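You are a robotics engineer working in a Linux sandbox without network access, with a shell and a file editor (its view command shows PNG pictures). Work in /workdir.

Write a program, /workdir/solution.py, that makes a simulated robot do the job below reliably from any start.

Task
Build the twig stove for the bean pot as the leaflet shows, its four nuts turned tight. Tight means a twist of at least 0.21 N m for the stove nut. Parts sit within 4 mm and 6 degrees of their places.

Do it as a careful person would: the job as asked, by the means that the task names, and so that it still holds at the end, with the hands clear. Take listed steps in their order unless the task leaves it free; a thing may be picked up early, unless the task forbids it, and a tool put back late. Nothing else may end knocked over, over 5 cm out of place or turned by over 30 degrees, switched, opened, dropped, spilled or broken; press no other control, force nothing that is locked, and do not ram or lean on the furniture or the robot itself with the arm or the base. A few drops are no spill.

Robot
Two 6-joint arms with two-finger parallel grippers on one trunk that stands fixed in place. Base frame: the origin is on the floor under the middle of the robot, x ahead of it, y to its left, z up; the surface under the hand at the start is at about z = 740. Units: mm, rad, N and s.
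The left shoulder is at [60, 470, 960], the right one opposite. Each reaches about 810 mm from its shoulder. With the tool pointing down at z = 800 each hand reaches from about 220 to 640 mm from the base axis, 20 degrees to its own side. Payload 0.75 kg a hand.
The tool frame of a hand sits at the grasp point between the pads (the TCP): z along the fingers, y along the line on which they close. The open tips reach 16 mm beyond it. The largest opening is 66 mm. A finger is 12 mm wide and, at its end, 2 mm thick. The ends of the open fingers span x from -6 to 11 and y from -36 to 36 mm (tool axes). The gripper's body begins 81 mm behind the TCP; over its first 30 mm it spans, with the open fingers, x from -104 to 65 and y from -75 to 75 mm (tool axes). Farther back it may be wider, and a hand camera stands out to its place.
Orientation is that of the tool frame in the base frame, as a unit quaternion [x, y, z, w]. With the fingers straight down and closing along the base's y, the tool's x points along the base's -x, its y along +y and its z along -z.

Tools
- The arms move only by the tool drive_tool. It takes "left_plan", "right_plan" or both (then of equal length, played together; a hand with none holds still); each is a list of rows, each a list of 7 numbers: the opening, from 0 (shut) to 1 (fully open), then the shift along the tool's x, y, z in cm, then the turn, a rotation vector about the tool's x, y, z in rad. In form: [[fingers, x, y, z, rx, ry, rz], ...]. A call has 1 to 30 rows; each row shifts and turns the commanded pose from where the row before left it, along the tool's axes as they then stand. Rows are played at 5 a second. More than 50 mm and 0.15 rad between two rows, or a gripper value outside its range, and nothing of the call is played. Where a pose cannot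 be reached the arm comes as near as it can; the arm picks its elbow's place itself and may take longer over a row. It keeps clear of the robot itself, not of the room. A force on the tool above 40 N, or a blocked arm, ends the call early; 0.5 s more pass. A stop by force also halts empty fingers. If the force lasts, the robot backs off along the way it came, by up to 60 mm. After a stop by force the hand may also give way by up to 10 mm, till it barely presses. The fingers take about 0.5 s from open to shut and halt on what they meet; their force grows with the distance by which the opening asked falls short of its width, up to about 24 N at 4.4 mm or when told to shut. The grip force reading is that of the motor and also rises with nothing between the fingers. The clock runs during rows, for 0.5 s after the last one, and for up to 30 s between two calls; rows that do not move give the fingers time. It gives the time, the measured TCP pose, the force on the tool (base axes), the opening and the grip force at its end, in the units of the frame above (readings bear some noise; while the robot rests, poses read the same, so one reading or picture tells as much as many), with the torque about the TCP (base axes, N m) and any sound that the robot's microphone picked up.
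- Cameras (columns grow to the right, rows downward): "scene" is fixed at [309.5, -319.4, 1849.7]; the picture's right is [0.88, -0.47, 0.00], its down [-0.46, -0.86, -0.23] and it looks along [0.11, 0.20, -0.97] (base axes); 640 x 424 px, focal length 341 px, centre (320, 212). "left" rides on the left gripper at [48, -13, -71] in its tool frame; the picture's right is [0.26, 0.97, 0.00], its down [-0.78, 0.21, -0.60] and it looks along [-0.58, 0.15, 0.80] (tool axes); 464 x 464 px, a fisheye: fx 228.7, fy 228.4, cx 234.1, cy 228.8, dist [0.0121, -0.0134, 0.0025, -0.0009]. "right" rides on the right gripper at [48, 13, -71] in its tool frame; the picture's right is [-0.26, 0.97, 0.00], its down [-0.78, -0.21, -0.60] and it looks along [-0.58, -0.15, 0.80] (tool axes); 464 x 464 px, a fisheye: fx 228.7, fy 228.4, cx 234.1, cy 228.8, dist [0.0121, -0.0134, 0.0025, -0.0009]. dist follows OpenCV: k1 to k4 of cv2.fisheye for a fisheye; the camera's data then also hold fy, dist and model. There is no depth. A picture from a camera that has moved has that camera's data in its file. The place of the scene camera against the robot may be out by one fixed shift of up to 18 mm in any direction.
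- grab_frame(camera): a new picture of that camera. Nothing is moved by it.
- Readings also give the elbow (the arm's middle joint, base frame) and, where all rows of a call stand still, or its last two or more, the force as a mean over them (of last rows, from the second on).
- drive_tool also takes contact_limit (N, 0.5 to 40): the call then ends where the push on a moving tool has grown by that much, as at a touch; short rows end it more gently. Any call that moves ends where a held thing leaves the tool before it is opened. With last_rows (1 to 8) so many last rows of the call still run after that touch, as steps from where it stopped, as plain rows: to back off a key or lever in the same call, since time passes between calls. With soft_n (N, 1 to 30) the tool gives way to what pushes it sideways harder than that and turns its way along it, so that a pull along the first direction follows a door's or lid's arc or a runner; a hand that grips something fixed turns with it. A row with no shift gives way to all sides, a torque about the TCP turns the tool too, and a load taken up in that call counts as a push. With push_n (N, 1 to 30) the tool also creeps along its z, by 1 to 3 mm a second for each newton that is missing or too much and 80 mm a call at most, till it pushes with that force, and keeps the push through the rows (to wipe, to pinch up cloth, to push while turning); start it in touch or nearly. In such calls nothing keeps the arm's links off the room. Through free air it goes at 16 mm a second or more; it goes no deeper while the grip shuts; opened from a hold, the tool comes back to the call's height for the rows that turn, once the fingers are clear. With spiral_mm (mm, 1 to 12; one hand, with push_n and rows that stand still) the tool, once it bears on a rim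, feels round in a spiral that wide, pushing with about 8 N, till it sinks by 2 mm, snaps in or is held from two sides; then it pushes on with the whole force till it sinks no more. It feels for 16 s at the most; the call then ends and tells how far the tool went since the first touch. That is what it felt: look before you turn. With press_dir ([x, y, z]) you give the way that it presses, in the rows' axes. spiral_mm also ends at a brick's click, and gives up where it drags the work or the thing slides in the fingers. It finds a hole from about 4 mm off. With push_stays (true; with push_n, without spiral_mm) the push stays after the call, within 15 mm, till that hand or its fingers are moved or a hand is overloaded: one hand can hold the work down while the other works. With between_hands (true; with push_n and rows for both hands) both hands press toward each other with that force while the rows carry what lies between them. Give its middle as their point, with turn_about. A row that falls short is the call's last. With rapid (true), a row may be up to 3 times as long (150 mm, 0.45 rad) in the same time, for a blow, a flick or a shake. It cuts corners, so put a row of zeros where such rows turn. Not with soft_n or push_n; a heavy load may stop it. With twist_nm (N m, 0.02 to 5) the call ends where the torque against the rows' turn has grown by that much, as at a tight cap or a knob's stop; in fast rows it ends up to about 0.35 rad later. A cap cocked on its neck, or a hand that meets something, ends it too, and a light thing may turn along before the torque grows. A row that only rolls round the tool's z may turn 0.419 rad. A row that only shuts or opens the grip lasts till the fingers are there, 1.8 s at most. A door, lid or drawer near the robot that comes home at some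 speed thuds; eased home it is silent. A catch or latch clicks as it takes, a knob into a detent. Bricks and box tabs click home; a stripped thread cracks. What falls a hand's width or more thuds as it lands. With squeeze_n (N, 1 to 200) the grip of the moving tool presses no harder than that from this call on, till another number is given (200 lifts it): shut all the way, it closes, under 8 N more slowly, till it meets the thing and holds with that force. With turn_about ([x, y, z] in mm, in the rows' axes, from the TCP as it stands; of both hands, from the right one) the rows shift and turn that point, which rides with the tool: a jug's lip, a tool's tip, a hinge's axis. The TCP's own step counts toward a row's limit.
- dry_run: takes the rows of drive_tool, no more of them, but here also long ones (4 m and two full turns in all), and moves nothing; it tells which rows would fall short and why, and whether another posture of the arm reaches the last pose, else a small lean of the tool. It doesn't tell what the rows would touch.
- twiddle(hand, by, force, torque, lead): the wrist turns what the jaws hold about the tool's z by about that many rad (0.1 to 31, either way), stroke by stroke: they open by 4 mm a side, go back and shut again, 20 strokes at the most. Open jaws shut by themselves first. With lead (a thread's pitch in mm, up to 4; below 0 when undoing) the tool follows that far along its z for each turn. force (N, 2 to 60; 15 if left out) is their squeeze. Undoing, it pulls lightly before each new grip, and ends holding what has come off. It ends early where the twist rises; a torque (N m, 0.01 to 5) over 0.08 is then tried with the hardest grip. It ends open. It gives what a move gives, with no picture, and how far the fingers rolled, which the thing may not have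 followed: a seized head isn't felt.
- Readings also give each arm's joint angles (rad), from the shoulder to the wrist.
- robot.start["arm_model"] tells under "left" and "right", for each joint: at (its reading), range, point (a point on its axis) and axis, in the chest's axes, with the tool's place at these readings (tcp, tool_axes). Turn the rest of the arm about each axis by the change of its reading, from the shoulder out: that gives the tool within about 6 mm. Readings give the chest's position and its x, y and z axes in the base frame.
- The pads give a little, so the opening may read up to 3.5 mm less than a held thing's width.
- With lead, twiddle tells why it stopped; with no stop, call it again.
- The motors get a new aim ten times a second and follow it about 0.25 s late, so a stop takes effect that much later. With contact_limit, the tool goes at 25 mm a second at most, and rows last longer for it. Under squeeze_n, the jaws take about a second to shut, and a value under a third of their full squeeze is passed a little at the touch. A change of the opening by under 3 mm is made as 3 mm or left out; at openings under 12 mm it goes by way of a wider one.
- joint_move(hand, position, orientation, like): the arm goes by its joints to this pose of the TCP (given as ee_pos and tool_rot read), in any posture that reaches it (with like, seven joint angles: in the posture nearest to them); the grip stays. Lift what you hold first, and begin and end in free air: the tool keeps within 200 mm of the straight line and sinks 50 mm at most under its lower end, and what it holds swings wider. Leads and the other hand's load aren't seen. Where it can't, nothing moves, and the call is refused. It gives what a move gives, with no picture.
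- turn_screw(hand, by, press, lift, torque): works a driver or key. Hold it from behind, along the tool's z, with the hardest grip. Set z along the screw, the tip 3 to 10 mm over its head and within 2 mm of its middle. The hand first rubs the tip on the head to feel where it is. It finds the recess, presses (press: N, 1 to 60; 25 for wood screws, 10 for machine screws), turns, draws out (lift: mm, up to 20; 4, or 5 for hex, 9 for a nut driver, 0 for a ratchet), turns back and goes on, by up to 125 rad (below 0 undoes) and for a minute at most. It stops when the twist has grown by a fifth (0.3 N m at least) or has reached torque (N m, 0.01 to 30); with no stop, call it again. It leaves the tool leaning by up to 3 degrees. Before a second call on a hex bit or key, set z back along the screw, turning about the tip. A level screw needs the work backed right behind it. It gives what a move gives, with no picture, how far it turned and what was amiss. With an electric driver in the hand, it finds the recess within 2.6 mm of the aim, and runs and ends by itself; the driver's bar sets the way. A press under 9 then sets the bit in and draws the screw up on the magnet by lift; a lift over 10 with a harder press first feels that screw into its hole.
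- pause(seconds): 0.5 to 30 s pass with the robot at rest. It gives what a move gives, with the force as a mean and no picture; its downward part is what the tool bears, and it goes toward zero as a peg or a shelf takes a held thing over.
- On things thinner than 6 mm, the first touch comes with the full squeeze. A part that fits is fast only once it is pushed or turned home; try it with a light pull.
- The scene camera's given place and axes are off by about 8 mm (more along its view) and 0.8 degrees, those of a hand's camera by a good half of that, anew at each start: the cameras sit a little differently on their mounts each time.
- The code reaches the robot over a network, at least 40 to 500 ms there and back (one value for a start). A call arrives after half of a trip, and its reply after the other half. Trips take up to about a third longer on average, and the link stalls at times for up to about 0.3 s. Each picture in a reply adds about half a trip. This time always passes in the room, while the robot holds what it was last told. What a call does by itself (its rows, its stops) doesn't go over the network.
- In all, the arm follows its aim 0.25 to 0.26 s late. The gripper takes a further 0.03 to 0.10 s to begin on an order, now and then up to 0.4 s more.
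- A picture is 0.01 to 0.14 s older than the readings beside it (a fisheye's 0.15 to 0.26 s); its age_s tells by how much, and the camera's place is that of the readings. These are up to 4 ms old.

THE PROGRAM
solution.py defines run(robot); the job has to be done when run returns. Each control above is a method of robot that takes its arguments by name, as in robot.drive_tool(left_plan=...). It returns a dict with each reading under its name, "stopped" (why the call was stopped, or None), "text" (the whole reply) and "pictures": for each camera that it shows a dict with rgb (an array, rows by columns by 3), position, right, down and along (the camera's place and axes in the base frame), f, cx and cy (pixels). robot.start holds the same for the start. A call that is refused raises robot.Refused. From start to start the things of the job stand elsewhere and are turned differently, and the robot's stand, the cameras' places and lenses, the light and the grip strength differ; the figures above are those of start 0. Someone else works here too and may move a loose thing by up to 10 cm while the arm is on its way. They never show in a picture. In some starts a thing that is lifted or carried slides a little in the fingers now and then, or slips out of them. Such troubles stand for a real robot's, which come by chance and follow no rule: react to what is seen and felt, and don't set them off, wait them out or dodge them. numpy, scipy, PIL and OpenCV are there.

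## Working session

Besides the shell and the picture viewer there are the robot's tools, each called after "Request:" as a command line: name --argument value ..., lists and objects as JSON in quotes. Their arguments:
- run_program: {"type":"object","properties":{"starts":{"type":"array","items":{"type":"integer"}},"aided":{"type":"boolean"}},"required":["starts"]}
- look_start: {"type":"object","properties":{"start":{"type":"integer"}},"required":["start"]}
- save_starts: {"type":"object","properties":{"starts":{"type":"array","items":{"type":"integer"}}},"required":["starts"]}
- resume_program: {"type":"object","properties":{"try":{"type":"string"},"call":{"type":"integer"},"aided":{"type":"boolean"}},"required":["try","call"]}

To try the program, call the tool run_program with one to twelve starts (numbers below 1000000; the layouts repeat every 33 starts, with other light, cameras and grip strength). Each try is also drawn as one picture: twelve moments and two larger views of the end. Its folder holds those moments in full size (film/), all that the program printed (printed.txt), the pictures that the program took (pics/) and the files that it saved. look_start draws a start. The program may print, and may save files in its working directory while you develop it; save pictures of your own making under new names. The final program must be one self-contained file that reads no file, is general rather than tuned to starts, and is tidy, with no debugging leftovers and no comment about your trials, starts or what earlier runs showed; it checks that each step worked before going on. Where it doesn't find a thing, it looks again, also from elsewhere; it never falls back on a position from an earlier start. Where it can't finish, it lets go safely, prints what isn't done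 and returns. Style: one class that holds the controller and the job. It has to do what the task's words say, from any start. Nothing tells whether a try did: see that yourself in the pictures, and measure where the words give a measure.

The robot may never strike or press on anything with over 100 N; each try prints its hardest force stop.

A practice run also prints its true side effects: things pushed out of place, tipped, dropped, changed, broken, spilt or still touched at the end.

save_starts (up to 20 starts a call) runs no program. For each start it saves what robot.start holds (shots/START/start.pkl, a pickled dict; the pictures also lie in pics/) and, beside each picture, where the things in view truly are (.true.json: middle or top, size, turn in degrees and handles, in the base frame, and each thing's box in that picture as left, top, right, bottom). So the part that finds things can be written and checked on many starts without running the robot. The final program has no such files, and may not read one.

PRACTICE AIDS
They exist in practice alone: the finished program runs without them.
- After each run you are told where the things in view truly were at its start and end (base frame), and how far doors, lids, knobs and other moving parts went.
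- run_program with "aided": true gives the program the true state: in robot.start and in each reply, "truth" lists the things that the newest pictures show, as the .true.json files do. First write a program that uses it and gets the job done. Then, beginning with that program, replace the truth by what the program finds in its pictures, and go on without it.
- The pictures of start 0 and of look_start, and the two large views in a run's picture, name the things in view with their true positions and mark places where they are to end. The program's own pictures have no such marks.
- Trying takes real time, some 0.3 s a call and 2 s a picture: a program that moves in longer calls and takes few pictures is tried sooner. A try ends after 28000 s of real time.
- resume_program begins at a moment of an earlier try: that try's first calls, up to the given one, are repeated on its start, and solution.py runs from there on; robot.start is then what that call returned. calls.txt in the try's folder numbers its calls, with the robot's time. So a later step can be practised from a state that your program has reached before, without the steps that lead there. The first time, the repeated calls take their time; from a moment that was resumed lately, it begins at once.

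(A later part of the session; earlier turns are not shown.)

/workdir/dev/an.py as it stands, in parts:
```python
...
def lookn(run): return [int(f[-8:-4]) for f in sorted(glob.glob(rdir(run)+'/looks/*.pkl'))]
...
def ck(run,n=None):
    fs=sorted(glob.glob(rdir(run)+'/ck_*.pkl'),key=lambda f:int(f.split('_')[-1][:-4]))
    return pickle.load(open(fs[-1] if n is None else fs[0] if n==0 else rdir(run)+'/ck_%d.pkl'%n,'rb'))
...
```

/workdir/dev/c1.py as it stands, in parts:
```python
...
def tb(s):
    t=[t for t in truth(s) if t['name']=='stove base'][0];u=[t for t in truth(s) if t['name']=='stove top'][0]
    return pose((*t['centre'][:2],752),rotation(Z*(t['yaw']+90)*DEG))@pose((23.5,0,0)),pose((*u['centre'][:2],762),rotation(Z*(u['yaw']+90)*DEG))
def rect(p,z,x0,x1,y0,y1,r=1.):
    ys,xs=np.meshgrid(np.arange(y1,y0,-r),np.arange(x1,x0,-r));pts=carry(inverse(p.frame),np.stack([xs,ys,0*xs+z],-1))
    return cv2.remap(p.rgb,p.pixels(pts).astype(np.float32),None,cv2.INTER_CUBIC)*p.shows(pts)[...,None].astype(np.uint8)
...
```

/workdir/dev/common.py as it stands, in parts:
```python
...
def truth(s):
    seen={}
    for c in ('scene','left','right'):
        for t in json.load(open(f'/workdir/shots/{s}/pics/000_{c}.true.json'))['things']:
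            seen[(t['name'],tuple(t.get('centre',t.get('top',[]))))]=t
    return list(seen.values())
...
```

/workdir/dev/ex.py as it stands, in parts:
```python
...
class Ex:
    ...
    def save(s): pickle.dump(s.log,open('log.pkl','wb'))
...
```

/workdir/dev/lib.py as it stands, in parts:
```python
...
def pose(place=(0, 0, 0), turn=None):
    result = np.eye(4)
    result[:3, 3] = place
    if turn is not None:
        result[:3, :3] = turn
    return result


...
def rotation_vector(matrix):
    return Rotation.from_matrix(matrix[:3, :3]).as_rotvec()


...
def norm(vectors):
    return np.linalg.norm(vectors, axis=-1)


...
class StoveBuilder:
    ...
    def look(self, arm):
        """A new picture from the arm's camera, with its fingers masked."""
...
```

```bash
cd /workdir/dev; cat src/d_vision.py src/e_arm.py
```

```text
# ---------------------------------------------------------------------------------- pictures

class Match:
    """A shape's pose in the camera's frame as fitted to a picture.

    `share` is how much of its visible outline lies on edges of the picture, `length` that
    outline's length in pixels, and `information` what the picture alone tells of the pose.
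    """

    def __init__(self, frame, share=0.0, length=0.0, information=np.zeros((6, 6)), surprise=0.0):
        self.frame, self.share, self.length = frame, share, length
        self.information, self.surprise = information, surprise

    @property
    def merit(self):
        return self.share - 0.002 * self.surprise


class Picture:
    """A camera picture, with the means to fit the outlines of shapes to its edges."""

    DIRECTIONS = 8
    CONTRAST = 0.025

    def __init__(self, data):
        self.rgb = np.asarray(data["rgb"], np.uint8)
        self.focal = np.array([data["f"], data.get("fy", data["f"])])
        self.centre = np.array([data["cx"], data["cy"]])
        self.bend = np.r_[np.asarray(data["dist"])[::-1], 1]
        rows, columns = np.indices(self.rgb.shape[:2])
        self.clear = np.hypot(columns - self.centre[0], rows - self.centre[1]) < 0.525 * len(rows)
        self.clear[[0, 1, -2, -1]] = self.clear[:, [0, 1, -2, -1]] = False
        self.shade = cv2.GaussianBlur(np.log(self.rgb.astype(np.float32) + 60), (0, 0), 0.6)
        self.random = np.random.default_rng(0)
        self.arm = self.joints = None

    @property
    def frame(self):
        return self.arm.tool_at(self.joints) @ self.arm.mount

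    def cover(self, corners):
        """Masks what a convex piece with these corners hides."""
        depth = unit(corners.mean(0))
        flat = corners / (corners @ depth)[:, None]
        rim = flat[cv2.convexHull(np.float32(np.cross(flat, depth)[:, :2]), returnPoints=False)[:, 0]]
        rim = np.linspace(rim, np.roll(rim, -1, 0), 6, endpoint=False, axis=1).reshape(-1, 3)
        border = [np.round(self.pixels(rim)).astype(np.int32)]
        hidden = cv2.fillPoly(np.zeros(self.clear.shape, np.uint8), border, 1)
        self.clear &= cv2.polylines(hidden, border, True, 1, 5) == 0

    def pixels(self, points):
        aside = np.hypot(points[..., 0], points[..., 1]) + 1e-9
        angle = np.arctan2(aside, points[..., 2])
        scale = angle * np.polyval(self.bend, np.minimum(angle, 1.4) ** 2) / aside
        return points[..., :2] * scale[..., None] * self.focal + self.centre

    def rays(self, pixels):
        flat = (np.asarray(pixels, float) - self.centre) / self.focal
        angle = bent = norm(flat)
        for _ in range(4):
            angle = bent / np.polyval(self.bend, angle ** 2)
        return np.concatenate([unit(flat) * np.sin(angle)[..., None], np.cos(angle)[..., None]], -1)

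    def _cells(self, pixels):
        rows, columns = self.clear.shape
        return (np.clip(pixels[..., 1] + 0.5, 0, rows - 1).astype(int),
                np.clip(pixels[..., 0] + 0.5, 0, columns - 1).astype(int))

    def shows(self, points):
        return self.clear[self._cells(self.pixels(points))]

    @cached_property
    def edge_nearness(self):
        """For each direction, a map that is high on edges that face that way and fades off them."""
        across = cv2.Sobel(self.shade, -1, 1, 0, scale=1 / 8)
        down = cv2.Sobel(self.shade, -1, 0, 1, scale=1 / 8)
        mean = np.full((1, 3), 1 / 3)
        xx, yy, xy = (cv2.transform(a * b, mean) for a, b in ((across, across), (down, down), (across, down)))
        strength, facing = np.sqrt(xx + yy), np.arctan2(2 * xy, xx - yy) / 2
        rows, columns = np.indices(strength.shape, np.float32)
        dx, dy = np.cos(facing), np.sin(facing)
        beside = np.maximum(cv2.remap(strength, columns + dx, rows + dy, cv2.INTER_LINEAR),
                            cv2.remap(strength, columns - dx, rows - dy, cv2.INTER_LINEAR))
        crest = (strength >= beside) & self.clear
        worth, facing = self._worth(strength[crest]), facing[crest]
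        kernels = [cv2.getStructuringElement(kind, (3, 3)) for kind in (cv2.MORPH_CROSS, cv2.MORPH_RECT)]
        maps = np.zeros((self.DIRECTIONS, *strength.shape), np.float32)
        for index, layer in enumerate(maps):
            layer[crest] = worth * np.cos(facing - index * np.pi / self.DIRECTIONS) ** 8
            for kernel in kernels * 3:
                np.maximum(layer, 0.72 * cv2.dilate(layer, kernel), out=layer)
        maps[:, ~self.clear] = 0.2
        return maps

    def _worth(self, strength):
        return strength ** 2 / (strength ** 2 + self.CONTRAST ** 2)

    def outline(self, shape, frame, others=(), most=500):
        """Evenly spread points of the shape's outline that neither it nor the others hide."""
        points, runs = shape.outline(inverse(frame)[:3, 3])
        seen = carry(frame, points)
        length = norm(self.pixels(carry(frame, points + runs)) - self.pixels(seen)) * self.shows(seen)
        spacing = max(2.0, length.sum() / most)
        chosen = np.diff(np.floor(np.cumsum(np.minimum(length, spacing)) / spacing), prepend=0) > 0
        points, runs, seen = points[chosen], runs[chosen], seen[chosen]
        length = np.maximum(length[chosen], spacing)
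        shown = np.ones(len(points), bool)
        for other, other_frame in others:
            back = inverse(other_frame)
            shown &= ~other.hides(carry(back, seen), back[:3, 3], 0.7)
        return points[shown], runs[shown], length[shown].sum()

    def _project(self, points, runs, frame):
        """Pixels and normals of outline points, and how the pixels move with the pose."""
        seen = carry(frame, points)
        pixels = self.pixels(seen)
        slope = np.stack([self.pixels(seen + 0.01 * axis) - pixels for axis in frame[:3, :3].T], -1) * 100
        along = unit(np.einsum("nij,nj->ni", slope, runs))
        return pixels, along[:, ::-1] * [1, -1], np.concatenate([slope, np.cross(points[:, None], slope)], 2)

    def edges_across(self, pixels, normals, reach):
        """Offsets and worth of the edges that cross each normal within so many pixels."""
        offsets = np.arange(-reach - 1, reach + 1.1, 0.5)
        line = pixels[:, None] + offsets[:, None] * normals[:, None]
        aside = (normals[:, ::-1] * [1.2, -1.2])[:, None]
        left, middle, right = (cv2.remap(self.shade, (line + side * aside).astype(np.float32), None, cv2.INTER_CUBIC)
                               for side in (-1, 0, 1))
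        profile = (left + middle + right) / 3
        strength = norm(profile[:, 2:] - profile[:, :-2]) / 3 ** 0.5
        skew = norm(right - left)[:, 2:-2] / 3 ** 0.5 / 2.4
        before, peak, after = strength[:, :-2], strength[:, 1:-1], strength[:, 2:]
        crest = (peak > before) & (peak >= after) & (skew < 0.7 * peak) & self.clear[self._cells(line[:, 2:-2])]
        worth = self._worth(peak) * crest * (peak / (strength.max(1, keepdims=True) + 1e-9)) ** 0.3
        places = offsets[2:-2] + crest * 0.25 * (after - before) / np.maximum(2 * peak - before - after, 1e-9)
        best = np.argsort(-worth, axis=1)[:, :3]
        return np.take_along_axis(places, best, 1), np.take_along_axis(worth, best, 1)

    def _search(self, points, runs, guess, spread, count):
        """Promising poses within the spread about the guess, by annealed random search."""
        every = max(1, len(points) // 120)
        points = points[::every]
        _, normals, motion = self._project(points, runs[::every], guess)
        facing = np.round(np.arctan2(normals[:, 1], normals[:, 0]) / np.pi * self.DIRECTIONS).astype(int)
        root = np.linalg.cholesky(spread)
        scaled = motion.reshape(-1, 6) @ root
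        sizes, ways = np.linalg.eigh(scaled.T @ scaled / len(points))
        sizes, root = np.sqrt(np.maximum(sizes, 1e-9)), root @ ways
        points = points.astype(np.float32)

        def scores(draws):
            changes = draws @ root.T
            turns = guess[:3, :3] @ Rotation.from_rotvec(changes[:, 3:]).as_matrix()
            seen = points @ turns.transpose(0, 2, 1) + carry(guess, changes[:, :3])[:, None]
            nearness = self.edge_nearness[(facing % self.DIRECTIONS, *self._cells(self.pixels(seen)))]
            return nearness.mean(1) - 0.002 * (draws ** 2).sum(1)

        draws = self.random.normal(size=(int(np.clip(12 * np.prod(1 + sizes / 2), 200, 2500)), 6))
        draws[0] = 0
        values = scores(draws)
        for keep, tries, stride in ((24, 16, 3.0), (14, 20, 2.0), (8, 24, 1.2), (count, 30, 0.7)):
            leaders = []
            for index in np.argsort(-values)[:200]:
                if len(leaders) < keep and (norm((draws[leaders] - draws[index]) * sizes) > 2.5).all():
                    leaders.append(index)
            steps = self.random.normal(size=(len(leaders), tries, 6)) * np.minimum(0.6 * stride / sizes, 0.6)
            steps[:, 0] = 0
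            trials = draws[leaders, None] + steps
            values = scores(trials.reshape(-1, 6)).reshape(-1, tries)
            draws, values = trials[np.arange(len(leaders)), values.argmax(1)], values.max(1)
        return [guess @ from_change(root @ draw) for draw in draws[values > 0.8 * values.max() - 0.01]]

    @staticmethod
    def _own_edges(pixels, normals, places, spacing):
        """Which of the edges lie nearer to their own line of the outline than to one beside it."""
        pixels, normals = pixels.astype(np.float32), normals.astype(np.float32)
        tangents = normals[:, ::-1] * np.float32([1, -1])
        across, along = (ways @ pixels.T - (ways * pixels).sum(1, keepdims=True) for ways in (normals, tangents))
        across *= (np.abs(along) < 0.6 * spacing) & (np.abs(normals @ normals.T) > 0.9)
        upper = np.where(across > 0.8, across, np.inf).min(1, keepdims=True)
        lower = np.where(across < -0.8, across, -np.inf).max(1, keepdims=True)
        return (places < 0.6 * upper) & (places > 0.6 * lower)

    def _settle(self, points, runs, length, frame, guess, spread, widths):
        """Draws the outline onto the nearest edges, heeding ever nearer ones."""
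        firmness = np.linalg.inv(spread)
        pixels, normals, motion = self._project(points, runs, frame)
        motion = np.einsum("ni,nij->nj", normals, motion)
        places, worth = self.edges_across(pixels, normals, round(2 * widths[0] + 1))
        if widths[0] <= 1:
            worth *= self._own_edges(pixels, normals, places, length / len(points))
        before, change = to_change(inverse(guess) @ frame), np.zeros(6)
        trust = min(1.0, 150 / len(points)) / 0.6 ** 2
        for width in widths:
            misses = places - (motion @ change)[:, None]
            likely = worth * np.exp(-0.5 * (misses / width) ** 2)
            weights = likely / (likely.sum(1, keepdims=True) + 0.15) * trust
            information = motion.T @ (weights.sum(1)[:, None] * motion)
            pull = motion.T @ (weights * misses).sum(1) - firmness @ (before + change)
            change = change + np.linalg.solve(information + firmness, pull)
        share = (worth * np.exp(-0.5 * ((places - (motion @ change)[:, None]) / 0.9) ** 2)).max(1).mean()
        total = before + change
        return Match(frame @ from_change(change), share, length, information, total @ firmness @ total)

    def fit(self, shape, guess, spread, others=(), count=4):
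        """The best match of the shape near the guess; `count` rival poses are followed up."""
        points, runs, length = self.outline(shape, guess, others, 250)
        if len(points) < 12:
            return Match(guess)
        starts = self._search(points, runs, guess, spread, count) if count else []
        best = max((self._settle(points, runs, length, start, guess, spread, (2, 2, 1.5, 1.5, 1, 1, 1))
                    for start in starts + [guess]), key=lambda match: match.merit)
        points, runs, length = self.outline(shape, best.frame, others)
        if len(points) < 12:
            return Match(guess)
        for widths in ((1.5, 1.5, 1.2, 1, 1), (1, 0.8, 0.7, 0.7), (0.7, 0.7, 0.7)):
            best = self._settle(points, runs, length, best.frame, guess, spread, widths)
        return best


# -------------------------------------------------------------------------------------- arms

class Hand:
    """The gripper at a given opening, in the tool frame."""

    EDGES = [((8.52, 0.97, 19.14), (19.09, 24.47, -34.31), 40), ((-0.9, 0.02, 17.08), (-24.04, 6.25, -48.32), 40),
             ((9.31, 0.04, 16.88), (-0.9, 0.02, 17.08), 8), ((9.31, 0.04, 16.88), (19.18, 6.14, -37.4), 20),
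             ((2.65, 1.92, -0.66), (-15.69, 6.91, -52.02), 25), ((2.65, 1.92, -0.66), (10.57, 5.89, -40.8), 20)]
    SCREWS = [(12.45, 8.07, -61.2), (0.57, 7.9, -61.22), (-11.19, 7.68, -61.25)]
    TIP = np.array([(9.3, 0, 17), (9.3, 2, 17), (-1, 0, 17), (-1, 2, 17)])
    KNEE = np.array([(19.5, 6, -38), (19.5, 25.5, -37), (-21, 5.5, -38), (-21, 25.5, -37)])
    ROOT = np.array([(x, y, z) for x in (-26, 19.5) for y in (6.5, 26.5) for z in (-50, -80)])
    BULGE = np.array([(18 + 11 * np.cos(angle), y, -48.5 + 11 * np.sin(angle))
                      for angle in np.linspace(-2, 2, 11) for y in (6.3, 26.5)])

    def __init__(self, opening):
        self.opening = opening

    def both(self, points):
        return [(points + Y * self.opening / 2) * [1, side, 1] for side in SIDES]

    def outline(self, eye):
        """The edges of the fingers that show to the hand's own camera."""
        points, runs = [], []
        for start, end, count in self.EDGES:
            points.append(start + np.linspace(0.04, 0.9, count)[:, None] * np.subtract(end, start))
            runs.append(np.tile(np.subtract(end, start) / count, (count, 1)))
        outward = np.array([rotation(Y * index * np.pi / 4)[0] for index in range(8)])
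        for screw in self.SCREWS:
            points.append(screw + 0.9 * outward)
            runs.append(np.cross(Y, outward))
        runs = np.vstack(runs)
        return np.vstack(self.both(np.vstack(points))), np.vstack([runs * [1, side, 1] for side in SIDES])

    def pieces(self):
        """Corners of convex pieces that cover the fingers."""
        pieces = (np.vstack([self.TIP, self.KNEE]), np.vstack([self.KNEE, self.ROOT]), self.BULGE)
        return [finger for piece in pieces for finger in self.both(piece)]

    def balls(self):
        """Balls (x, y, z, radius) that cover the fingers, the gripper's body and the wrist."""
        balls = []
        for share in (0, 0.07, 0.15, 0.25, 0.38, 0.54, 0.74, 1):
            corners = self.TIP + share * (self.KNEE - self.TIP)
            radius = (corners[1, 1] - corners[0, 1]) / 2
            row = np.linspace(corners[:2].mean(0) - 0.7 * radius * X, corners[2:].mean(0) + 0.7 * radius * X, 3)
            balls += [(*centre, radius) for centre in np.vstack(self.both(row - Z))]
        balls += [(*centre, 16) for centre in np.vstack(self.both(np.array([(-14, 16, -58), (16, 16, -54)])))]
        balls += [(x, y, -96, 18) for x in (-16, 16) for y in np.linspace(-62, 62, 7)]
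        balls += [(52, y, -78, 17) for y in (-14, 14)] + [(30, 0, -96, 22)]
        balls += [(x, y, z, 24) for x, z in ((-50, -115), (-84, -106), (-90, -130)) for y in (-8, 8)]
        balls += [(0, y, z, 38) for y in (-22, 22) for z in (-125, -165, -200)]
        return np.array(balls)


class Arm:
    """One arm: its geometry, what has been learnt of its errors, and its latest readings.

    The six joints are waist, shoulder, elbow, forearm roll, wrist pitch and wrist roll.
    """

    UPPER, CRANK, FORE, HAND = 305.85, 0.19595, 300.0, 199.8
    LOW = np.array([-2.4, -1.6, 0.36, -2.9, 0.3, -2.95])
    HIGH = np.array([2.4, 1.19, 2.8, 2.9, 2.16, 2.95])
    MOUNT = pose((48.3, 12.9, -70.6), Rotation.from_matrix(
        [[-0.25668, -0.77553, -0.57677], [0.9665, -0.20576, -0.15345], [0.00033, -0.59684, 0.80236]]).as_matrix())
    ERROR_SPREAD = np.array([0.02, 0.03, 0.03, 0.04, 0.04, 0.08, 0.015, 0.015, 0.015, 0.015])

    def __init__(self, side):
        self.side = side
        self.sign = 1 if side == "right" else -1
        self.signs = np.array([self.sign, 1, 1, self.sign, 1, self.sign])
        self.shoulder = np.array([60, -470 * self.sign, 960.0])
        self.mount = np.diag([1, self.sign, 1, 1]) @ self.MOUNT @ np.diag([self.sign, 1, 1, 1])
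        self.errors = np.zeros(10)
        self.joints = self.command = np.zeros(6)
        self.way, self.lead = np.zeros(6), np.zeros(6)
        self.width = self.opening = 66.0
        self.force = np.zeros(3)
        self.load = self.hold = None

    def links(self, joints):
        """The frames of the six joints and of the tool, by the drawings."""
        frame, frames = pose(self.shoulder), []
        reaches = (0, 0, self.UPPER, self.FORE, 0, 0)
        for axis, reach, angle in zip((Z, Y, Y, Z, Y, Z), reaches, joints + self.CRANK * np.array([0, 1, -1, 0, 0, 0])):
            frame = frame @ pose(Z * reach, rotation(axis * angle))
            frames.append(frame)
        return frames + [frame @ pose(Z * self.HAND)]

    def jacobian(self, joints, point=(0, 0, 0)):
        """How a point of the tool shifts, and the tool turns, with each joint."""
        *frames, tool = self.links(joints)
        axes = np.array([frame[:3, column] for frame, column in zip(frames, (2, 1, 1, 2, 1, 2))])
        return np.hstack([np.cross(axes, carry(tool, point) - np.array(frames)[:, :3, 3]), axes]).T

    def burden(self, joints):
        """Roughly how hard the arm's weight turns each joint, in parts of the most that it can."""
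        _, shoulder, elbow, roll, pitch, _ = joints.T
        level, steep = np.sin(shoulder + elbow), np.cos(shoulder + elbow)
        on_elbow = level + 0.3 * (steep * np.sin(pitch) * np.cos(roll) + level * np.cos(pitch))
        return np.array([0 * level, 0.8 * np.sin(shoulder + self.CRANK) + 0.5 * on_elbow, on_elbow,
                         -level * np.sin(pitch) * np.sin(roll),
                         level * np.cos(pitch) * np.cos(roll) + steep * np.sin(pitch), 0 * level]).T

    def bend(self, joints):
        """By how much the joints truly stand beyond their readings."""
        return self.errors[:6] + np.r_[0, self.errors[6:], 0] * self.burden(joints)

    def tool_at(self, joints):
        return self.links(joints + self.bend(joints))[-1]

    @property
    def tool(self):
        return self.tool_at(self.joints)

    def solve(self, tools):
        """The joint readings for one or more true poses of the tool; the elbow is straight if they are too far."""
        wrist = tools[..., :3, 3] - self.HAND * tools[..., :3, 2] - self.shoulder
        cosine = np.clip((norm(wrist) ** 2 - self.UPPER ** 2 - self.FORE ** 2) / (2 * self.UPPER * self.FORE), -1, 1)
        waist, elbow = np.arctan2(wrist[..., 1], wrist[..., 0]), np.arccos(cosine)
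        shoulder = (np.arctan2(norm(wrist[..., :2]), wrist[..., 2])
                    - np.arctan2(self.FORE * np.sin(elbow), self.UPPER + self.FORE * cosine))
        rest = Rotation.from_euler("zy", -np.stack([waist, shoulder + elbow], -1)).as_matrix() @ tools[..., :3, :3]
        true = np.stack([waist, shoulder - self.CRANK, elbow + self.CRANK, np.arctan2(rest[..., 1, 2], rest[..., 0, 2]),
                         np.arccos(np.clip(rest[..., 2, 2], -1, 1)), np.arctan2(rest[..., 2, 1], -rest[..., 2, 0])], -1)
        return true - self.bend(true - self.bend(true))

    def leeway(self, joints):
        """How far the joints are from the nearest of their limits."""
        return np.minimum(joints - self.LOW, self.HIGH - joints).min(-1)

    def sag(self, joints):
        return -np.array([0, 0.02, 0.007, 0.005, 0.005, 0]) * self.burden(joints)

    def slack(self, joints):
        """How far each joint's command has to run ahead to overcome its friction."""
        return (np.array([2.5, 5, 4, 3, 4, 1.5]) + np.array([0, 10, 4, 2, 2, 0]) * np.abs(self.burden(joints))) / 1000

    def read(self, reply):
        """Takes in the readings; the tool's position is read more finely than the joints."""
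        joints = np.delete(reply[f"{self.side}_joint angles"], 2) * self.signs
        miss = reply[f"{self.side}_ee_pos"] - self.links(joints)[-1][:3, 3]
        joints = joints + np.linalg.pinv(self.jacobian(joints)[:3]) @ miss
        moved = np.abs(joints - self.joints) > 0.0015
        most = 1.5 * self.slack(joints) + np.abs(self.sag(joints))
        self.way = np.where(moved, np.sign(joints - self.joints), self.way)
        self.lead = np.where(moved, np.clip(self.command - joints - self.sag(joints), -most, most), self.lead)
        self.joints, self.width = joints, reply[f"{self.side}_width"]
        self.force = np.array(reply[f"{self.side}_ft_force"])

    def commands(self, path):
        """The commands that take the joints along the path against their sag and friction."""
        lead, last, result = self.command - self.joints - self.sag(self.joints), self.joints, []
        for joints in path:
            way = np.sign(joints - last) * (np.abs(joints - last) > 0.0007)
            needed = self.lead + 0.85 * (way * self.slack(joints) - self.way * self.slack(self.joints))
            lead = np.where(way * needed > way * lead, needed, lead)
            last = np.where(way, joints, last)
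            result.append(joints + self.sag(joints) + lead)
        return result
```

```bash
cd /workdir/dev; cat src/f_calib.py src/g_robot.py dv.py t1.py t0.py an.py common.py mv.py c1.py build.sh
```

```text
class Calibration:
    """Finds the arms' errors and the poses of large things together, from pictures of those things."""

    def __init__(self, arms):
        self.arms, self.things, self.sightings = arms, [], []
        self.firmness = np.diag(np.tile(Arm.ERROR_SPREAD, 2) ** -2)
        self.spread = np.linalg.inv(self.firmness)

    def include(self, thing, spread):
        self.things.append((thing, thing.pose))
        self.firmness, self.spread = block_diag(self.firmness, np.linalg.inv(spread)), block_diag(self.spread, spread)

    def expect(self, picture, thing):
        """The thing's pose in the camera's frame, its slope by the unknowns, and its own scatter."""
        arm, frame = picture.arm, inverse(picture.frame) @ thing.pose
        bent = picture.joints + arm.bend(picture.joints)
        motion = arm.jacobian(bent, (arm.mount @ frame)[:3, 3])
        motion = -np.kron(np.eye(2), thing.pose[:3, :3].T) @ motion
        slope = np.zeros((6, len(self.spread)))
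        first, second = 10 * self.arms.index(arm), 20 + 6 * [each for each, _ in self.things].index(thing)
        slope[:, first:first + 10] = np.hstack([motion, (motion * arm.burden(picture.joints))[:, 1:5]])
        slope[:, second:second + 6] = np.eye(6)
        return frame, slope, doubt(0.7, 0.17, inverse(frame))

    def sight(self, picture, thing, others):
        """Looks for the thing where it is expected, and learns from it if it shows well."""
        frame, slope, scatter = self.expect(picture, thing)
        others = [(other.shape, inverse(picture.frame) @ other.pose) for other in others if other is not thing]
        match = picture.fit(thing.shape, frame, slope @ self.spread @ slope.T + 4 * scatter, others)
        if match.share > 0.33 and match.length > 450:
            self.sightings.append((picture, thing, match))
            self.solve()
        return match

    def solve(self):
        for _ in range(2):
            state = np.concatenate([arm.errors for arm in self.arms]
                                   + [to_change(inverse(first) @ thing.pose) for thing, first in self.things])
            information, pull = self.firmness.copy(), -self.firmness @ state
            self.misses = [] #DEV
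            for picture, thing, match in self.sightings:
                frame, slope, scatter = self.expect(picture, thing)
                miss = to_change(inverse(frame) @ match.frame)
                weight = np.linalg.inv(4 * np.linalg.inv(match.information + 1e-4 * np.eye(6)) + scatter)
                self.misses.append(miss @ weight @ miss) #DEV
                weight /= 1 + (miss @ weight @ miss / 25) ** 2 * (match is not self.sightings[-1][2])
                information += slope.T @ weight @ slope
                pull += slope.T @ weight @ miss
            self.spread = np.linalg.inv(information)
            change = self.spread @ pull
            for arm, part in zip(self.arms, change[:20].reshape(2, 10)):
                arm.errors = arm.errors + part
            for (thing, _), part in zip(self.things, change[20:].reshape(-1, 6)):
                thing.pose = thing.pose @ from_change(part)


# --------------------------------------------------------------------------------- the robot

DOWN = np.diag([-1.0, 1, -1])


class Setback(Exception):
    """A step did not work out and has to be tried afresh."""


class StoveBuilder:
    """The robot's controller and the job."""

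    def __init__(self, robot):
        self.robot = robot
        self.left, self.right = self.arms = Arm("left"), Arm("right")
        self.read(robot.start)

    # ---- moving

    def read(self, reply):
        for arm in self.arms:
            arm.read(reply)
        return reply

    def swing(self, arm, joints):
        """Moves by the joints, after which the arm's command is known exactly."""
        arm.command = joints + arm.sag(joints)
        tool = arm.links(arm.command)[-1]
        self.read(self.robot.joint_move(
            hand=arm.side, position=tool[:3, 3].tolist(), orientation=Rotation.from_matrix(tool[:3, :3]).as_quat().tolist(),
            like=np.insert(arm.command * arm.signs, 2, 0).tolist()))

    def play(self, plans, rest=0, **options):
        """Plays a list of joint commands for each arm, then `rest` rows that stand still."""
        plans = {arm: list(commands) + [commands[-1]] * rest for arm, commands in plans.items()}
        for first in range(0, max(map(len, plans.values())), 30):
            rows = {}
            for arm, commands in plans.items():
                tools = [arm.links(command)[-1] for command in [arm.command] + commands[first:first + 30]]
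                rows[f"{arm.side}_plan"] = [
                    [float(arm.opening / 66), *(to_change(inverse(before) @ after) / [10, 10, 10, 1, 1, 1]).tolist()]
                    for before, after in zip(tools, tools[1:])]
            reply = self.robot.drive_tool(**rows, **options)
            for arm, commands in plans.items():
                arm.command = commands[first:first + 30][-1]
            self.read(reply)
            if reply["stopped"] or "out of reach" in reply["text"]:
                for arm in plans:
                    arm.command = arm.joints
                raise Setback(reply["stopped"] or "a pose was out of reach")
        return reply

    @staticmethod
    def pace(arm, corners, stride):
        """Joint readings along a path with these corners, up to `stride` mm apart, with gentle ends."""
        fine = np.vstack([np.linspace(a, b, 8, endpoint=False) for a, b in zip(corners, corners[1:])] + [corners[-1]])
        tools = np.array([arm.links(joints)[-1] for joints in fine])
        shifts = norm(np.diff(tools[:, :3, 3], axis=0))
        turns = norm(np.diff(tools[:, :3, :3], axis=0).reshape(-1, 9)) / 2 ** 0.5
        lengths = np.r_[0, np.cumsum(np.max([shifts, 350 * turns, 200 * np.abs(np.diff(fine, axis=0)).max(1)], 0) + 1e-9)]
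        count = int(np.ceil(lengths[-1] / stride))
        steps = np.r_[0.3, 0.7, np.ones(count - 1), 0.7, 0.3] if count > 1 else np.ones(1)
        marks = np.cumsum(steps) / steps.sum() * lengths[-1]
        return np.array([np.interp(marks, lengths, column) for column in fine.T]).T

    def slide(self, arm, goal, stride=12, rest=0, **options):
        """Moves the tool along a straight line."""
        corners = arm.solve(between(arm.tool, goal, np.linspace(0, 1, 6)))
        if (arm.leeway(corners[1:]) < -0.08).any():
            raise Setback("a straight move would leave the arm's reach")
        return self.play({arm: arm.commands(self.pace(arm, corners, stride))}, rest, **options)

    def settle(self, arm, goal, point=(0, 0, 0), within=(0.5, 0.5, 1.5), tries=6):
        """Corrects the tool's pose till the given point of it is close to its goal."""
        for _ in range(tries):
            miss = carry(goal, point) - carry(arm.tool, point)
            twist = rotation_vector(goal @ inverse(arm.tool))
            self.note('settle', miss, twist / DEG) #DEV
            if norm(miss / within) < 1 and norm(twist) < 1.2 * DEG:
                break
            if norm(miss) > 6 or norm(twist) > 2 * DEG:
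                self.slide(arm, goal)
                continue
            weights = np.array([1, 1, 0.6, 80, 80, 80])
            slope = arm.jacobian(arm.joints, point) * weights[:, None]
            reluctance = np.diag([20, 70, 30, 20, 20, 10]) ** 2
            change = np.linalg.solve(slope.T @ slope + reluctance, slope.T @ (np.r_[miss, twist] * weights))
            self.play({arm: arm.commands([arm.joints + change])})

    def set_fingers(self, arm, opening, **options):
        arm.opening = opening
        return self.play({arm: [arm.command]}, **options)

    # ---- seeing

    def look(self, arm):
        """A new picture from the arm's camera, with its fingers masked."""
        picture = Picture(self.robot.grab_frame(camera=arm.side)["pictures"][arm.side])
        picture.arm, picture.joints = arm, arm.joints
        for piece in Hand(arm.width).pieces():
            picture.cover(carry(inverse(arm.mount), piece))
        self.keep(picture) #DEV
        return picture

    def find_mount(self, arm):
        """Learns where the camera sits from how it shows the open fingers."""
        picture = Picture(self.robot.start["pictures"][arm.side])
        match = picture.fit(Hand(arm.width), inverse(arm.mount), doubt(4.5, 0.3, arm.mount), count=8)
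        arm.mount = inverse(match.frame)

"""development wrapper: logging, checkpoints"""
import os
os.environ['OPENBLAS_NUM_THREADS']='1'
import pickle,time,sys,traceback
import numpy as np
np.set_printoptions(precision=2,suppress=True,linewidth=200)
from lib import *
class Tap:
    def __init__(s,robot): s._r=robot;s.start=robot.start;s.Refused=robot.Refused;s.n=0;s.last=robot.start;s.truth=robot.start.get('truth');s.f=open('replies.pkl','wb');s.data=None
    def __getattr__(s,k):
        def call(**kw):
            s.n+=1;r=getattr(s._r,k)(**kw)
            if 'left_ee_pos' in r: s.last=r
            if r.get('truth'): s.truth=r['truth']
            if k=='grab_frame': s.data=list(r['pictures'].values())[0]
            pickle.dump((s.n,k,kw,{a:b for a,b in r.items() if a!='pictures'}),s.f);s.f.flush()
            return r
        return call
def extra(r):
    return ' / '.join(l for l in r['text'].split('\n') if not l.startswith(('time:','chest','left_','right_')) and 'joints allow' not in l)
class Dev(StoveBuilder):
    def __init__(s,robot):
        s._log=open('log.txt','w');s._np=0;os.makedirs('looks',exist_ok=True);s._mv=open('moves.pkl','wb')
        super().__init__(Tap(robot))
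    def note(s,*a):
        print('[%d %.0f]'%(s.robot.n,s.robot.last['time']),*[round(float(x),2) if isinstance(x,(float,np.floating)) else x for x in a],file=s._log,flush=True)
    def say(s,*a): s.note(*a);print('[%d]'%s.robot.n,*[round(float(x),2) if isinstance(x,(float,np.floating)) else x for x in a])
    def keep(s,p):
        p.n=s.robot.n
        pickle.dump(dict(data=s.robot.data,side=p.arm.side,joints=p.joints,width=p.arm.width,errors=p.arm.errors,mount=p.arm.mount,truth=s.robot.truth),open('looks/%04d.pkl'%s.robot.n,'wb'))
    def read(s,r):
        super().read(r)
        pickle.dump((s.robot.n,[(a.command,a.joints,a.way,a.width,a.force) for a in s.arms]),s._mv);s._mv.flush()
        if s.robot.n and extra(r): s.note('TEXT',extra(r))
        return r
    def checkpoint(s,name):
        pickle.dump({k:v for k,v in s.__dict__.items() if k[0]!='_' and k!='robot'},open('ck_%d.pkl'%s.robot.n,'wb'));s.note('CHECKPOINT',name)
    def restore(s,path):
        s.__dict__.update(pickle.load(open('/workdir/runs/'+path,'rb')));s.robot.n=int(path.split('_')[-1][:-4]);s.read(s.robot.start)
from t0 import *
import json
class Th:
    def __init__(s,shape,p): s.shape=shape;s.pose=p
def tp(b,name,z,k=0,dy=90):
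    t=[t for t in b.robot.start['truth'] if t['name']==name][k];return pose((*t['centre'][:2],z),rotation(Z*(t['yaw']+dy)*DEG))
def grip(point,yaw=0,tilt=0,pinch=(4,0,12)): return pose(point,rotation(Z*yaw*DEG)@DOWN@rotation(-Y*tilt*DEG))@pose(-np.array(pinch))
def jgo(b,a,T,stride=40): b.play({a:a.commands(b.pace(a,[a.joints,a.solve(T)],stride))},1)
def goto(b,a,T,z=930,stride=40):
    if a.tool[2,3]<z-5: b.slide(a,raised(a.tool,z-a.tool[2,3]),25)
    jgo(b,a,raised(T,max(0,z-T[2,3])),stride)
    if T[2,3]<z: b.slide(a,T,20,1)
def see(b,a,t,sp=doubt(2,1),others=(),p=None):
    p=p or b.look(a);m=p.fit(t.shape,inverse(p.frame)@t.pose,sp,[(o.shape,inverse(p.frame)@o.pose) for o in others])
    b.say('see',m.share,int(m.length),to_change(inverse(t.pose)@p.frame@m.frame)*[1,1,1,57,57,57]);t.pose=p.frame@m.frame;return p
def setup(b):
    b.B=Th(BASE,tp(b,'stove base',752)@pose((23.5,0,0)));b.T=Th(TOP,tp(b,'stove top',762));b.K=Th(BOARD,b.T.pose@pose((-60,-328,-10)))
    b.G=Th(GRATE,tp(b,'fire grate',752));b.P=Th(PAN,tp(b,'ash pan',752))
    for a in b.arms: b.find_mount(a)
    for a in b.arms[::-1]: b.swing(a,a.solve(tourpose(a,300,-420,1060,10,0)))
    c=Calibration(b.arms);L=(b.B,b.T,b.K)
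    for t in L: c.include(t,doubt((1,1,.4),(.1,.1,.5)))
    for a in b.arms:
        for i in(2,1,0,3,4,6,7):
            jgo(b,a,tourpose(a,*TOUR[i]));p=b.look(a)
            for t in L: c.sight(p,t,L)
    b.say(np.round(c.misses).astype(int),[np.round(a.errors*1000) for a in b.arms])
    b.checkpoint('calibrated')
def st(b,a,n=''): b.say(n,a.side,a.tool[:3,3],'lead',a.links(a.command)[-1][:3,3]-a.links(a.joints)[-1][:3,3],'F',a.force,'w',a.width,b.robot.last[a.side+'_finger_force'])
def park(b,a): goto(b,a,tourpose(a,300,-420,1020,10,0))
from dv import *
TOUR=[(360,-130,1020,20,0),(320,-30,980,-10,0),(440,-70,1000,110,20),(450,-230,980,80,5),(300,-230,960,35,0),(600,-280,980,115,25),(500,-450,990,80,0),(320,-430,990,10,0)]
def tourpose(arm,x,y,z,yaw,tilt):
    p=np.array([x,y*arm.sign,z]);out=unit((p-arm.shoulder)*[1,1,0])
    return pose(p,rotation(np.cross(out,Z)*tilt*DEG)@rotation(Z*yaw*DEG*arm.sign)@DOWN)
def tour(b):
    for a in b.arms: b.find_mount(a)
    for a in b.arms[::-1]: b.swing(a,a.solve(tourpose(a,300,-420,1060,10,0)))
    P=[]
    for a in b.arms:
        for v in TOUR:
            b.play({a:a.commands(b.pace(a,[a.joints,a.solve(tourpose(a,*v))],40))},1);P.append(b.look(a))
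    return P
if __name__=='__main__':
    a=Arm('right')
    for v in TOUR: print(a.solve(tourpose(a,*v)))
"""offline analysis of Dev runs"""
from mv import *
def rdir(run): return glob.glob(f'/workdir/runs/{run:03d}_*' if isinstance(run,int) else f'/workdir/runs/{run[0]:03d}_start{run[1]}')[0]
def lookn(run): return [int(f[-8:-4]) for f in sorted(glob.glob(rdir(run)+'/looks/*.pkl'))]
def look(run,n,arms=None):
    d=pickle.load(open(rdir(run)+'/looks/%04d.pkl'%n,'rb'));p=Picture(d['data']);a=Arm(d['side']);a.errors=d['errors'];a.mount=d['mount'];a.joints=d['joints'];a.width=d['width']
    if arms: b=arms[d['side']=='right'];a.errors=b.errors;a.mount=b.mount
    p.arm=a;p.joints=d['joints'];p.n=n;p.truth=d['truth']
    for piece in Hand(d['width']).pieces(): p.cover(carry(inverse(a.mount),piece))
    return p
def stream(path):
    f=open(path,'rb');o=[]
    try:
        while 1: o.append(pickle.load(f))
    except Exception: return o
def ck(run,n=None):
    fs=sorted(glob.glob(rdir(run)+'/ck_*.pkl'),key=lambda f:int(f.split('_')[-1][:-4]))
    return pickle.load(open(fs[-1] if n is None else fs[0] if n==0 else rdir(run)+'/ck_%d.pkl'%n,'rb'))
def lab(im,t):
    im=np.ascontiguousarray(im).copy();cv2.putText(im,str(t),(4,18),0,.6,(255,255,0),2);return im
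import json,pickle,numpy as np,cv2,glob
def truth(s):
    seen={}
    for c in ('scene','left','right'):
        for t in json.load(open(f'/workdir/shots/{s}/pics/000_{c}.true.json'))['things']:
            seen[(t['name'],tuple(t.get('centre',t.get('top',[]))))]=t
    return list(seen.values())
def start(s): return pickle.load(open(f'/workdir/shots/{s}/start.pkl','rb'))
def tile(ims,cols):
    h=max(i.shape[0] for i in ims);w=max(i.shape[1] for i in ims)
    rows=(len(ims)+cols-1)//cols
    o=np.zeros((rows*h,cols*w,3),np.uint8)
    for k,i in enumerate(ims):
        o[k//cols*h:k//cols*h+i.shape[0],k%cols*w:k%cols*w+i.shape[1]]=i
    return o
def save(n,rgb): cv2.imwrite('/workdir/view/'+n,np.ascontiguousarray(rgb[...,::-1]))
def log(run):
    return pickle.load(open(glob.glob(f'/workdir/runs/{run:03d}_*/log.pkl' if isinstance(run,int) else f'/workdir/runs/{run[0]:03d}_start{run[1]}/log.pkl')[0],'rb'))
def pics(run):
    o=[]
    for n,r in log(run):
        if n=='pic':
            for c,p in r['pictures'].items(): p=dict(p);p['cam']=c;p['name']=r.get('name');p['at']=r.get('at');p['truth']=r.get('truth');o.append(p)
    return o
def up(i,f=2): return cv2.resize(i,None,fx=f,fy=f,interpolation=cv2.INTER_CUBIC)
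np.set_printoptions(precision=2,suppress=True,linewidth=200)
"""multi-view parametric model refinement (dev only)"""
import os
os.environ['OPENBLAS_NUM_THREADS']='1'
from common import *
from lib import *
import geo,time
def camT(p):
    u,s,v=np.linalg.svd(geo.camR(p));return pose(p['position'],u@v)
def mk(p):
    pic=Picture(p);m=np.ones((464,464),np.uint8)
    poly=np.array([[0,320],[150,205],[172,222],[160,380],[320,380],[285,190],[290,168],[464,215],[464,464],[0,464]])
    if p['cam']=='left': poly[:,0]=458-poly[:,0];poly[:6,1]-=25
    cv2.fillPoly(m,[poly],0);pic.clear&=m>0
    return pic
def draw(pic,items,f=2,crop=None):
    im=up(pic.rgb,f)
    for k,(sh,T) in enumerate(items):
        pts,_,_=pic.outline(sh,T,[o for j,o in enumerate(items) if j!=k],most=3000)
        for u in (pic.pixels(carry(T,pts))+.5)*f-.5: cv2.circle(im,tuple(np.round(u*8).astype(int)),5,[(255,0,0),(0,255,0),(0,255,255),(255,0,255)][k%4],-1,cv2.LINE_AA,3)
    if crop is not None: im=im[int(crop[1]*f):int(crop[3]*f),int(crop[0]*f):int(crop[2]*f)]
    return im
def refine(make,par,free,pics_,Ts,iters=6,w0=1.5,verbose=True):
    par=dict(par)
    for it in range(iters):
        sh=make(**par);shs=[make(**dict(par,**{k:par[k]+.02})) for k in free]
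        nf=len(free);H=np.eye(nf)*.3;g=np.zeros(nf);keep=[];res=[]
        width=max(.7,w0*.75**it)
        for pic,T in zip(pics_,Ts):
            pts,runs,ln=pic.outline(sh,T,most=1500)
            pix,nor,mo=pic._project(pts,runs,T);J=np.einsum('ni,nij->nj',nor,mo)
            from scipy.spatial import cKDTree
            K=[]
            for s2 in shs:
                p2,r2=s2.outline(inverse(T)[:3,3])
                d,ii=cKDTree(np.c_[p2,5*np.abs(unit(r2))]).query(np.c_[pts,5*np.abs(unit(runs))])
                k=((p2[ii]-pts)*J[:,:3]).sum(1)/.02;k[np.abs(k)>2.5*norm(J[:,:3])]=0;K.append(k)
            K=np.array(K).reshape(nf,-1).T
            pl,wo=pic.edges_across(pix,nor,4);wo*=pic._own_edges(pix,nor,pl*1.2,ln/len(pts))
            li=wo*np.exp(-.5*(pl/width)**2);w=li/(li.sum(1,keepdims=True)+.15);W=w.sum(1);r=(w*pl).sum(1)
            A=np.linalg.inv(J.T@(W[:,None]*J)+np.linalg.inv(doubt(5,2)));B=J.T@(W[:,None]*K)
            H+=K.T@(W[:,None]*K)-B.T@A@B;g+=K.T@r-B.T@A@(J.T@r);keep.append((A,B,J.T@r));res.append(li.max(1).mean())
        d=np.linalg.solve(H,g)*1.3
        for k,v in zip(free,d): par[k]+=v
        for i,(A,B,b) in enumerate(keep): Ts[i]=Ts[i]@from_change(A@(1.3*b-B@d))
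    if verbose: print({k:round(float(par[k]),2) for k in free},np.round(res,2))
    return par
from an import *
class Th:
    def __init__(s,shape,p): s.shape=shape;s.pose=p
def tb(s):
    t=[t for t in truth(s) if t['name']=='stove base'][0];u=[t for t in truth(s) if t['name']=='stove top'][0]
    return pose((*t['centre'][:2],752),rotation(Z*(t['yaw']+90)*DEG))@pose((23.5,0,0)),pose((*u['centre'][:2],762),rotation(Z*(u['yaw']+90)*DEG))
def rect(p,z,x0,x1,y0,y1,r=1.):
    ys,xs=np.meshgrid(np.arange(y1,y0,-r),np.arange(x1,x0,-r));pts=carry(inverse(p.frame),np.stack([xs,ys,0*xs+z],-1))
    return cv2.remap(p.rgb,p.pixels(pts).astype(np.float32),None,cv2.INTER_CUBIC)*p.shows(pts)[...,None].astype(np.uint8)
def cal(r):
    P=[look(r,n) for n in lookn(r)];arms=(P[0].arm,P[-1].arm)
    for p in P: p.arm=arms[p.arm.side=='right']
    c=Calibration(arms);B,T=tb(r[1]);B=Th(BASE,B);T=Th(TOP,T)
    c.include(B,doubt(.4,.1));c.include(T,doubt(.4,.1));sh=[]
    for k in range(2):
      c.sightings=[]
      for p in [P[i] for i in(2,1,0,3,4,5,6,7,10,9,8,11,12,13,14,15)]:
        for t in(B,T): m=c.sight(p,t,[B,T]);k and sh.append('%.2f/%d'%(m.share,m.length))
    return P,c,arms,sh
if __name__=='__main__':
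    for s in (29,2):
        P,c,arms,sh=cal((10,s));print(*sh);print(np.round(c.misses,1));print([np.round(a.errors*1000) for a in arms])
    def grid(im,x1,y1,r):
        im=np.ascontiguousarray(im)
        for v in range(-500,500,20):
            cv2.line(im,(0,int((x1-v)/r)),(8,int((x1-v)/r)),(0,255,255));cv2.putText(im,str(v),(8,int((x1-v)/r)+4),0,.35,(0,255,255))
        return im
    med=lambda L:np.nan_to_num(np.nanmedian(np.where(np.array(L)>0,L,np.nan),0)).astype(np.uint8)
    save('a.png',np.vstack([med([rect(p,752,519-250,519+150,-8-470,-8+470,.5) for p in P]),np.hstack([rect(P[11],772,519-200,519+150,-8-470,-8,.5),rect(P[15],772,519-200,519+150,-8-470,-8,.5)])]))
cd /workdir/dev; cat src/*.py > lib.py
```

View /workdir/start0/pics/000_scene.png

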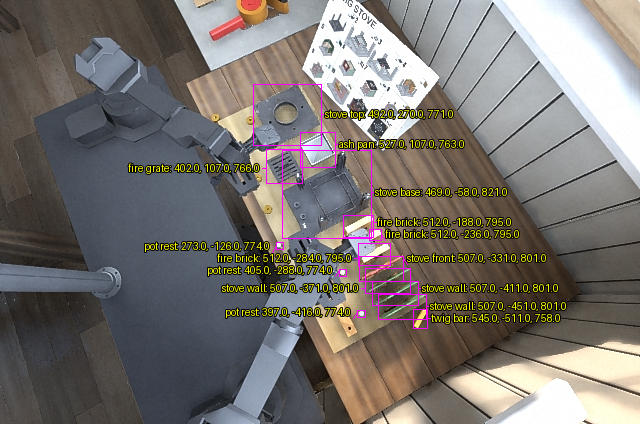

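```bash
cd /workdir/dev; cat > q1.py <<'E'
from c1 import *
for s in range(33):
    B,T=tb(s);K=T@pose((-60,-328,-10));b=B[:2,3]
    d=lambda p:[int(norm(np.array(p)-[60,y])) for y in(470,-470)]
    nuts=[t for t in truth(s) if 'nut' in t['name']]
    print(s,b.round(),'K',K[:2,3].round(),'yaw',round(rotation_vector(B)[2]/DEG),'d',d(b),'far studs',min(d(b+[75,75])),min(d(b+[75,-75])),len(nuts))
print([t for t in truth(6)][:3]); 
for s in range(33):
    for t in truth(s):
        if 'nut' in t['name']: print(s,t)
E
python3 q1.py | cut -c1-330 | head -50; cat ../runs/011_start6/printed.txt | tail -20
```

```text
0 [492. -58.] K [432. -58.] yaw 0 d [682, 597] far studs 680 609 0
1 [492.  -8.] K [432.  -8.] yaw 0 d [644, 632] far studs 648 638 0
2 [542.  -8.] K [482.  -8.] yaw 0 d [679, 668] far studs 687 678 0
3 [442. -58.] K [382. -58.] yaw 0 d [651, 562] far studs 643 568 0
4 [ 442. -108.] K [ 382. -108.] yaw 0 d [693, 526] far studs 632 540 0
5 [487. -59.] K [428. -57.] yaw -2 d [679, 593] far studs 677 604 0
6 [ 442. -108.] K [ 382. -108.] yaw 0 d [693, 526] far studs 632 540 0
7 [542.  -8.] K [482.  -8.] yaw 0 d [679, 668] far studs 687 678 0
8 [441. -12.] K [384. -13.] yaw 1 d [614, 596] far studs 611 596 0
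9 [ 542. -108.] K [ 482. -108.] yaw 0 d [752, 603] far studs 708 627 0
10 [377. -97.] K [ 382. -108.] yaw -178 d [649, 489] far studs 595 492 0
11 [441.   6.] K [379.   6.] yaw -1 d [601, 609] far studs 600 607 0
12 [440. -53.] K [380. -54.] yaw 1 d [646, 564] far studs 638 569 0
13 [488. -59.] K [430. -60.] yaw 0 d [680, 593] far studs 677 604 0
14 [436. -10.] K [379.  -9.] yaw -2 d [609, 594] far studs 606 593 0
15 [442.  -8.] K [382.  -8.] yaw 0 d [612, 599] far studs 609 599 0
16 [492. -58.] K [432. -58.] yaw 0 d [682, 597] far studs 680 609 0
17 [540. -21.] K [479. -21.] yaw 0 d [686, 657] far studs 694 669 0
18 [414. -56.] K [481. -64.] yaw -1 d [634, 544] far studs 623 546 0
19 [442. -67.] K [383. -67.] yaw 0 d [659, 555] far studs 650 562 0
20 [542.  -8.] K [482.  -8.] yaw 0 d [679, 668] far studs 687 678 0
21 [480. -44.] K [421. -44.] yaw -1 d [664, 598] far studs 662 606 0
22 [ 485. -168.] K [ 424. -171.] yaw 2 d [767, 521] far studs 626 549 0
23 [542. -58.] K [482. -58.] yaw 0 d [715, 634] far studs 718 651 0
24 [442. -95.] K [382. -95.] yaw 0 d [682, 535] far studs 641 547 0
25 [482. -53.] K [419. -53.] yaw 0 d [671, 592] far studs 668 602 0
26 [492.  -8.] K [432.  -8.] yaw 0 d [644, 632] far studs 648 638 0
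27 [442. -58.] K [382. -58.] yaw 0 d [651, 562] far studs 643 568 0
28 [581.  20.] K [520.  22.] yaw -2 d [688, 715] far studs 704 726 0
29 [542. -13.] K [484. -13.] yaw 0 d [682, 664] far studs 690 675 0
30 [442. -58.] K [382. -58.] yaw 0 d [651, 562] far studs 643 568 1
31 [536. -50.] K [479. -49.] yaw -2 d [705, 635] far studs 708 650 0
32 [439.  -7.] K [379.  -5.] yaw -2 d [609, 598] far studs 606 597 0
[{'name': 'stove base', 'centre': [419.0, -108.0, 821.0], 'size': [176.0, 223.0, 139.0], 'yaw': -90.0, 'tilt': 0, 'foot_top_z': [752.0, 891.0], 'box': [307, 72, 444, 217]}, {'name': 'ash pan', 'centre': [477.0, 57.0, 763.0], 'size': [88.0, 88.0, 22.0], 'yaw': -90.0, 'tilt': 0, 'foot_top_z': [752.0, 774.0], 'box': [398, 130, 443,
30 {'name': 'stove nut', 'centre': [313.0, 391.0, 747.0], 'size': [28.0, 27.0, 15.0], 'yaw': -115.0, 'tilt': 0, 'foot_top_z': [740.0, 755.0]}
[30] [ 2  1  5  5  5 11  0  1  2  2  1  1  2  2  3  7  8 14  5  1  1  1  2  2  1  0  1  1  1  1  0  2  1  1  1  3] [array([ -8.,  19., -14.,  48.,  54.,  -0.,   2., -15.,   0.,   4.]), array([  5., -17.,   4.,  19., -23.,  97.,   9.,   1.,  -2.,   1.])]
[33] see 0.68 2445 [ 0.02 -0.07  0.77 -0.37  0.05  0.11]
[36] stud right [ 370.47 -178.22  894.64] lead [1.29 0.35 2.34] F [ 0.3 -0.4  5.3] w 5.3 22.9
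[38] [-15, 0, 0] right [ 367.87 -180.66  895.88] lead [-10.65   3.91  11.25] F [18.4 13.4 -7.1] w 5.3 23.0
[39] see 0.51 2246 [-0.18 -2.77 -0.57  0.4   0.71 -0.04]
Traceback (most recent call last):
  File "solution.py", line 12, in run
    b.slide(R,pose(d)@g,4,1);st(b,R,d);see(b,L,b.B,doubt((12,12,3),(2,2,5)))
    ~~~~~~~^^^^^^^^^^^^^^^^^
  File "/workdir/dev/lib.py", line 771, in slide
    return self.play({arm: arm.commands(self.pace(arm, corners, stride))}, rest, **options)
           ~~~~~~~~~^^^^^^^^^^^^^^^^^^^^^^^^^^^^^^^^^^^^^^^^^^^^^^^^^^^^^^^^^^^^^^^^^^^^^^^
  File "/workdir/dev/lib.py", line 750, in play
    raise Setback(reply["stopped"] or "a pose was out of reach")
lib.Setback: stopped in row 9 (right hand): the held thing left the tool; the commanded pose is now the measured one
```

```bash
cd /workdir/dev; cat > q2.py <<'E'
from c1 import *
import t1
sys.modules['t1']=t1
c=ck(11);P=[look(11,n,c['arms']) for n in lookn(11) if n<=30]
med=lambda L:np.nan_to_num(np.nanmedian(np.where(np.array(L)>0,L,np.nan),0)).astype(np.uint8)
im=np.ascontiguousarray(med([rect(p,760,150,650,-650,450,.8) for p in P]))
for v in range(150,650,50): cv2.putText(im,str(v),(2,int((650-v)/.8)+4),0,.4,(0,255,255))
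for v in range(-650,450,50): cv2.putText(im,'|'+str(v),(int((450-v)/.8),12),0,.4,(0,255,255))
save('a.png',im)
for t in truth(6): print(t['name'],t['centre'],t['size'],t['yaw'],t['tilt'])
E
sed -i '1i import sys' q2.py; python3 q2.py 2>&1 | tail -22
```

```text
/workdir/dev/q2.py:6: RuntimeWarning: All-NaN slice encountered
  med=lambda L:np.nan_to_num(np.nanmedian(np.where(np.array(L)>0,L,np.nan),0)).astype(np.uint8)
stove base [419.0, -108.0, 821.0] [176.0, 223.0, 139.0] -90.0 0
ash pan [477.0, 57.0, 763.0] [88.0, 88.0, 22.0] -90.0 0
fire grate [352.0, 57.0, 766.0] [88.0, 88.0, 29.0] -90.0 0
fire brick [462.0, -238.0, 795.0] [86.0, 18.0, 86.0] 0.0 0
fire brick [462.0, -286.0, 795.0] [86.0, 18.0, 86.0] 0.0 0
fire brick [462.0, -334.0, 795.0] [86.0, 18.0, 86.0] 0.0 0
stove wall [457.0, -501.0, 801.0] [134.0, 3.0, 99.0] 0.0 2
stove wall [457.0, -461.0, 801.0] [134.0, 3.0, 99.0] 0.0 2
stove wall [457.0, -421.0, 801.0] [134.0, 3.0, 99.0] 0.0 2
stove front [457.0, -381.0, 801.0] [134.0, 3.0, 99.0] 0.0 2
stove top [442.0, 220.0, 771.0] [174.0, 174.0, 19.0] -90.0 0
pot rest [554.0, -431.0, 762.0] [19.0, 19.0, 45.0] -107.0 0
pot rest [328.0, -413.0, 774.0] [19.0, 19.0, 45.0] 90.0 0
pot rest [267.0, -376.0, 774.0] [19.0, 19.0, 45.0] 169.0 0
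pot rest [209.0, -325.0, 762.0] [19.0, 19.0, 45.0] -47.0 0
twig bar [347.0, -548.0, 758.0] [58.0, 12.0, 36.0] -9.0 0
```

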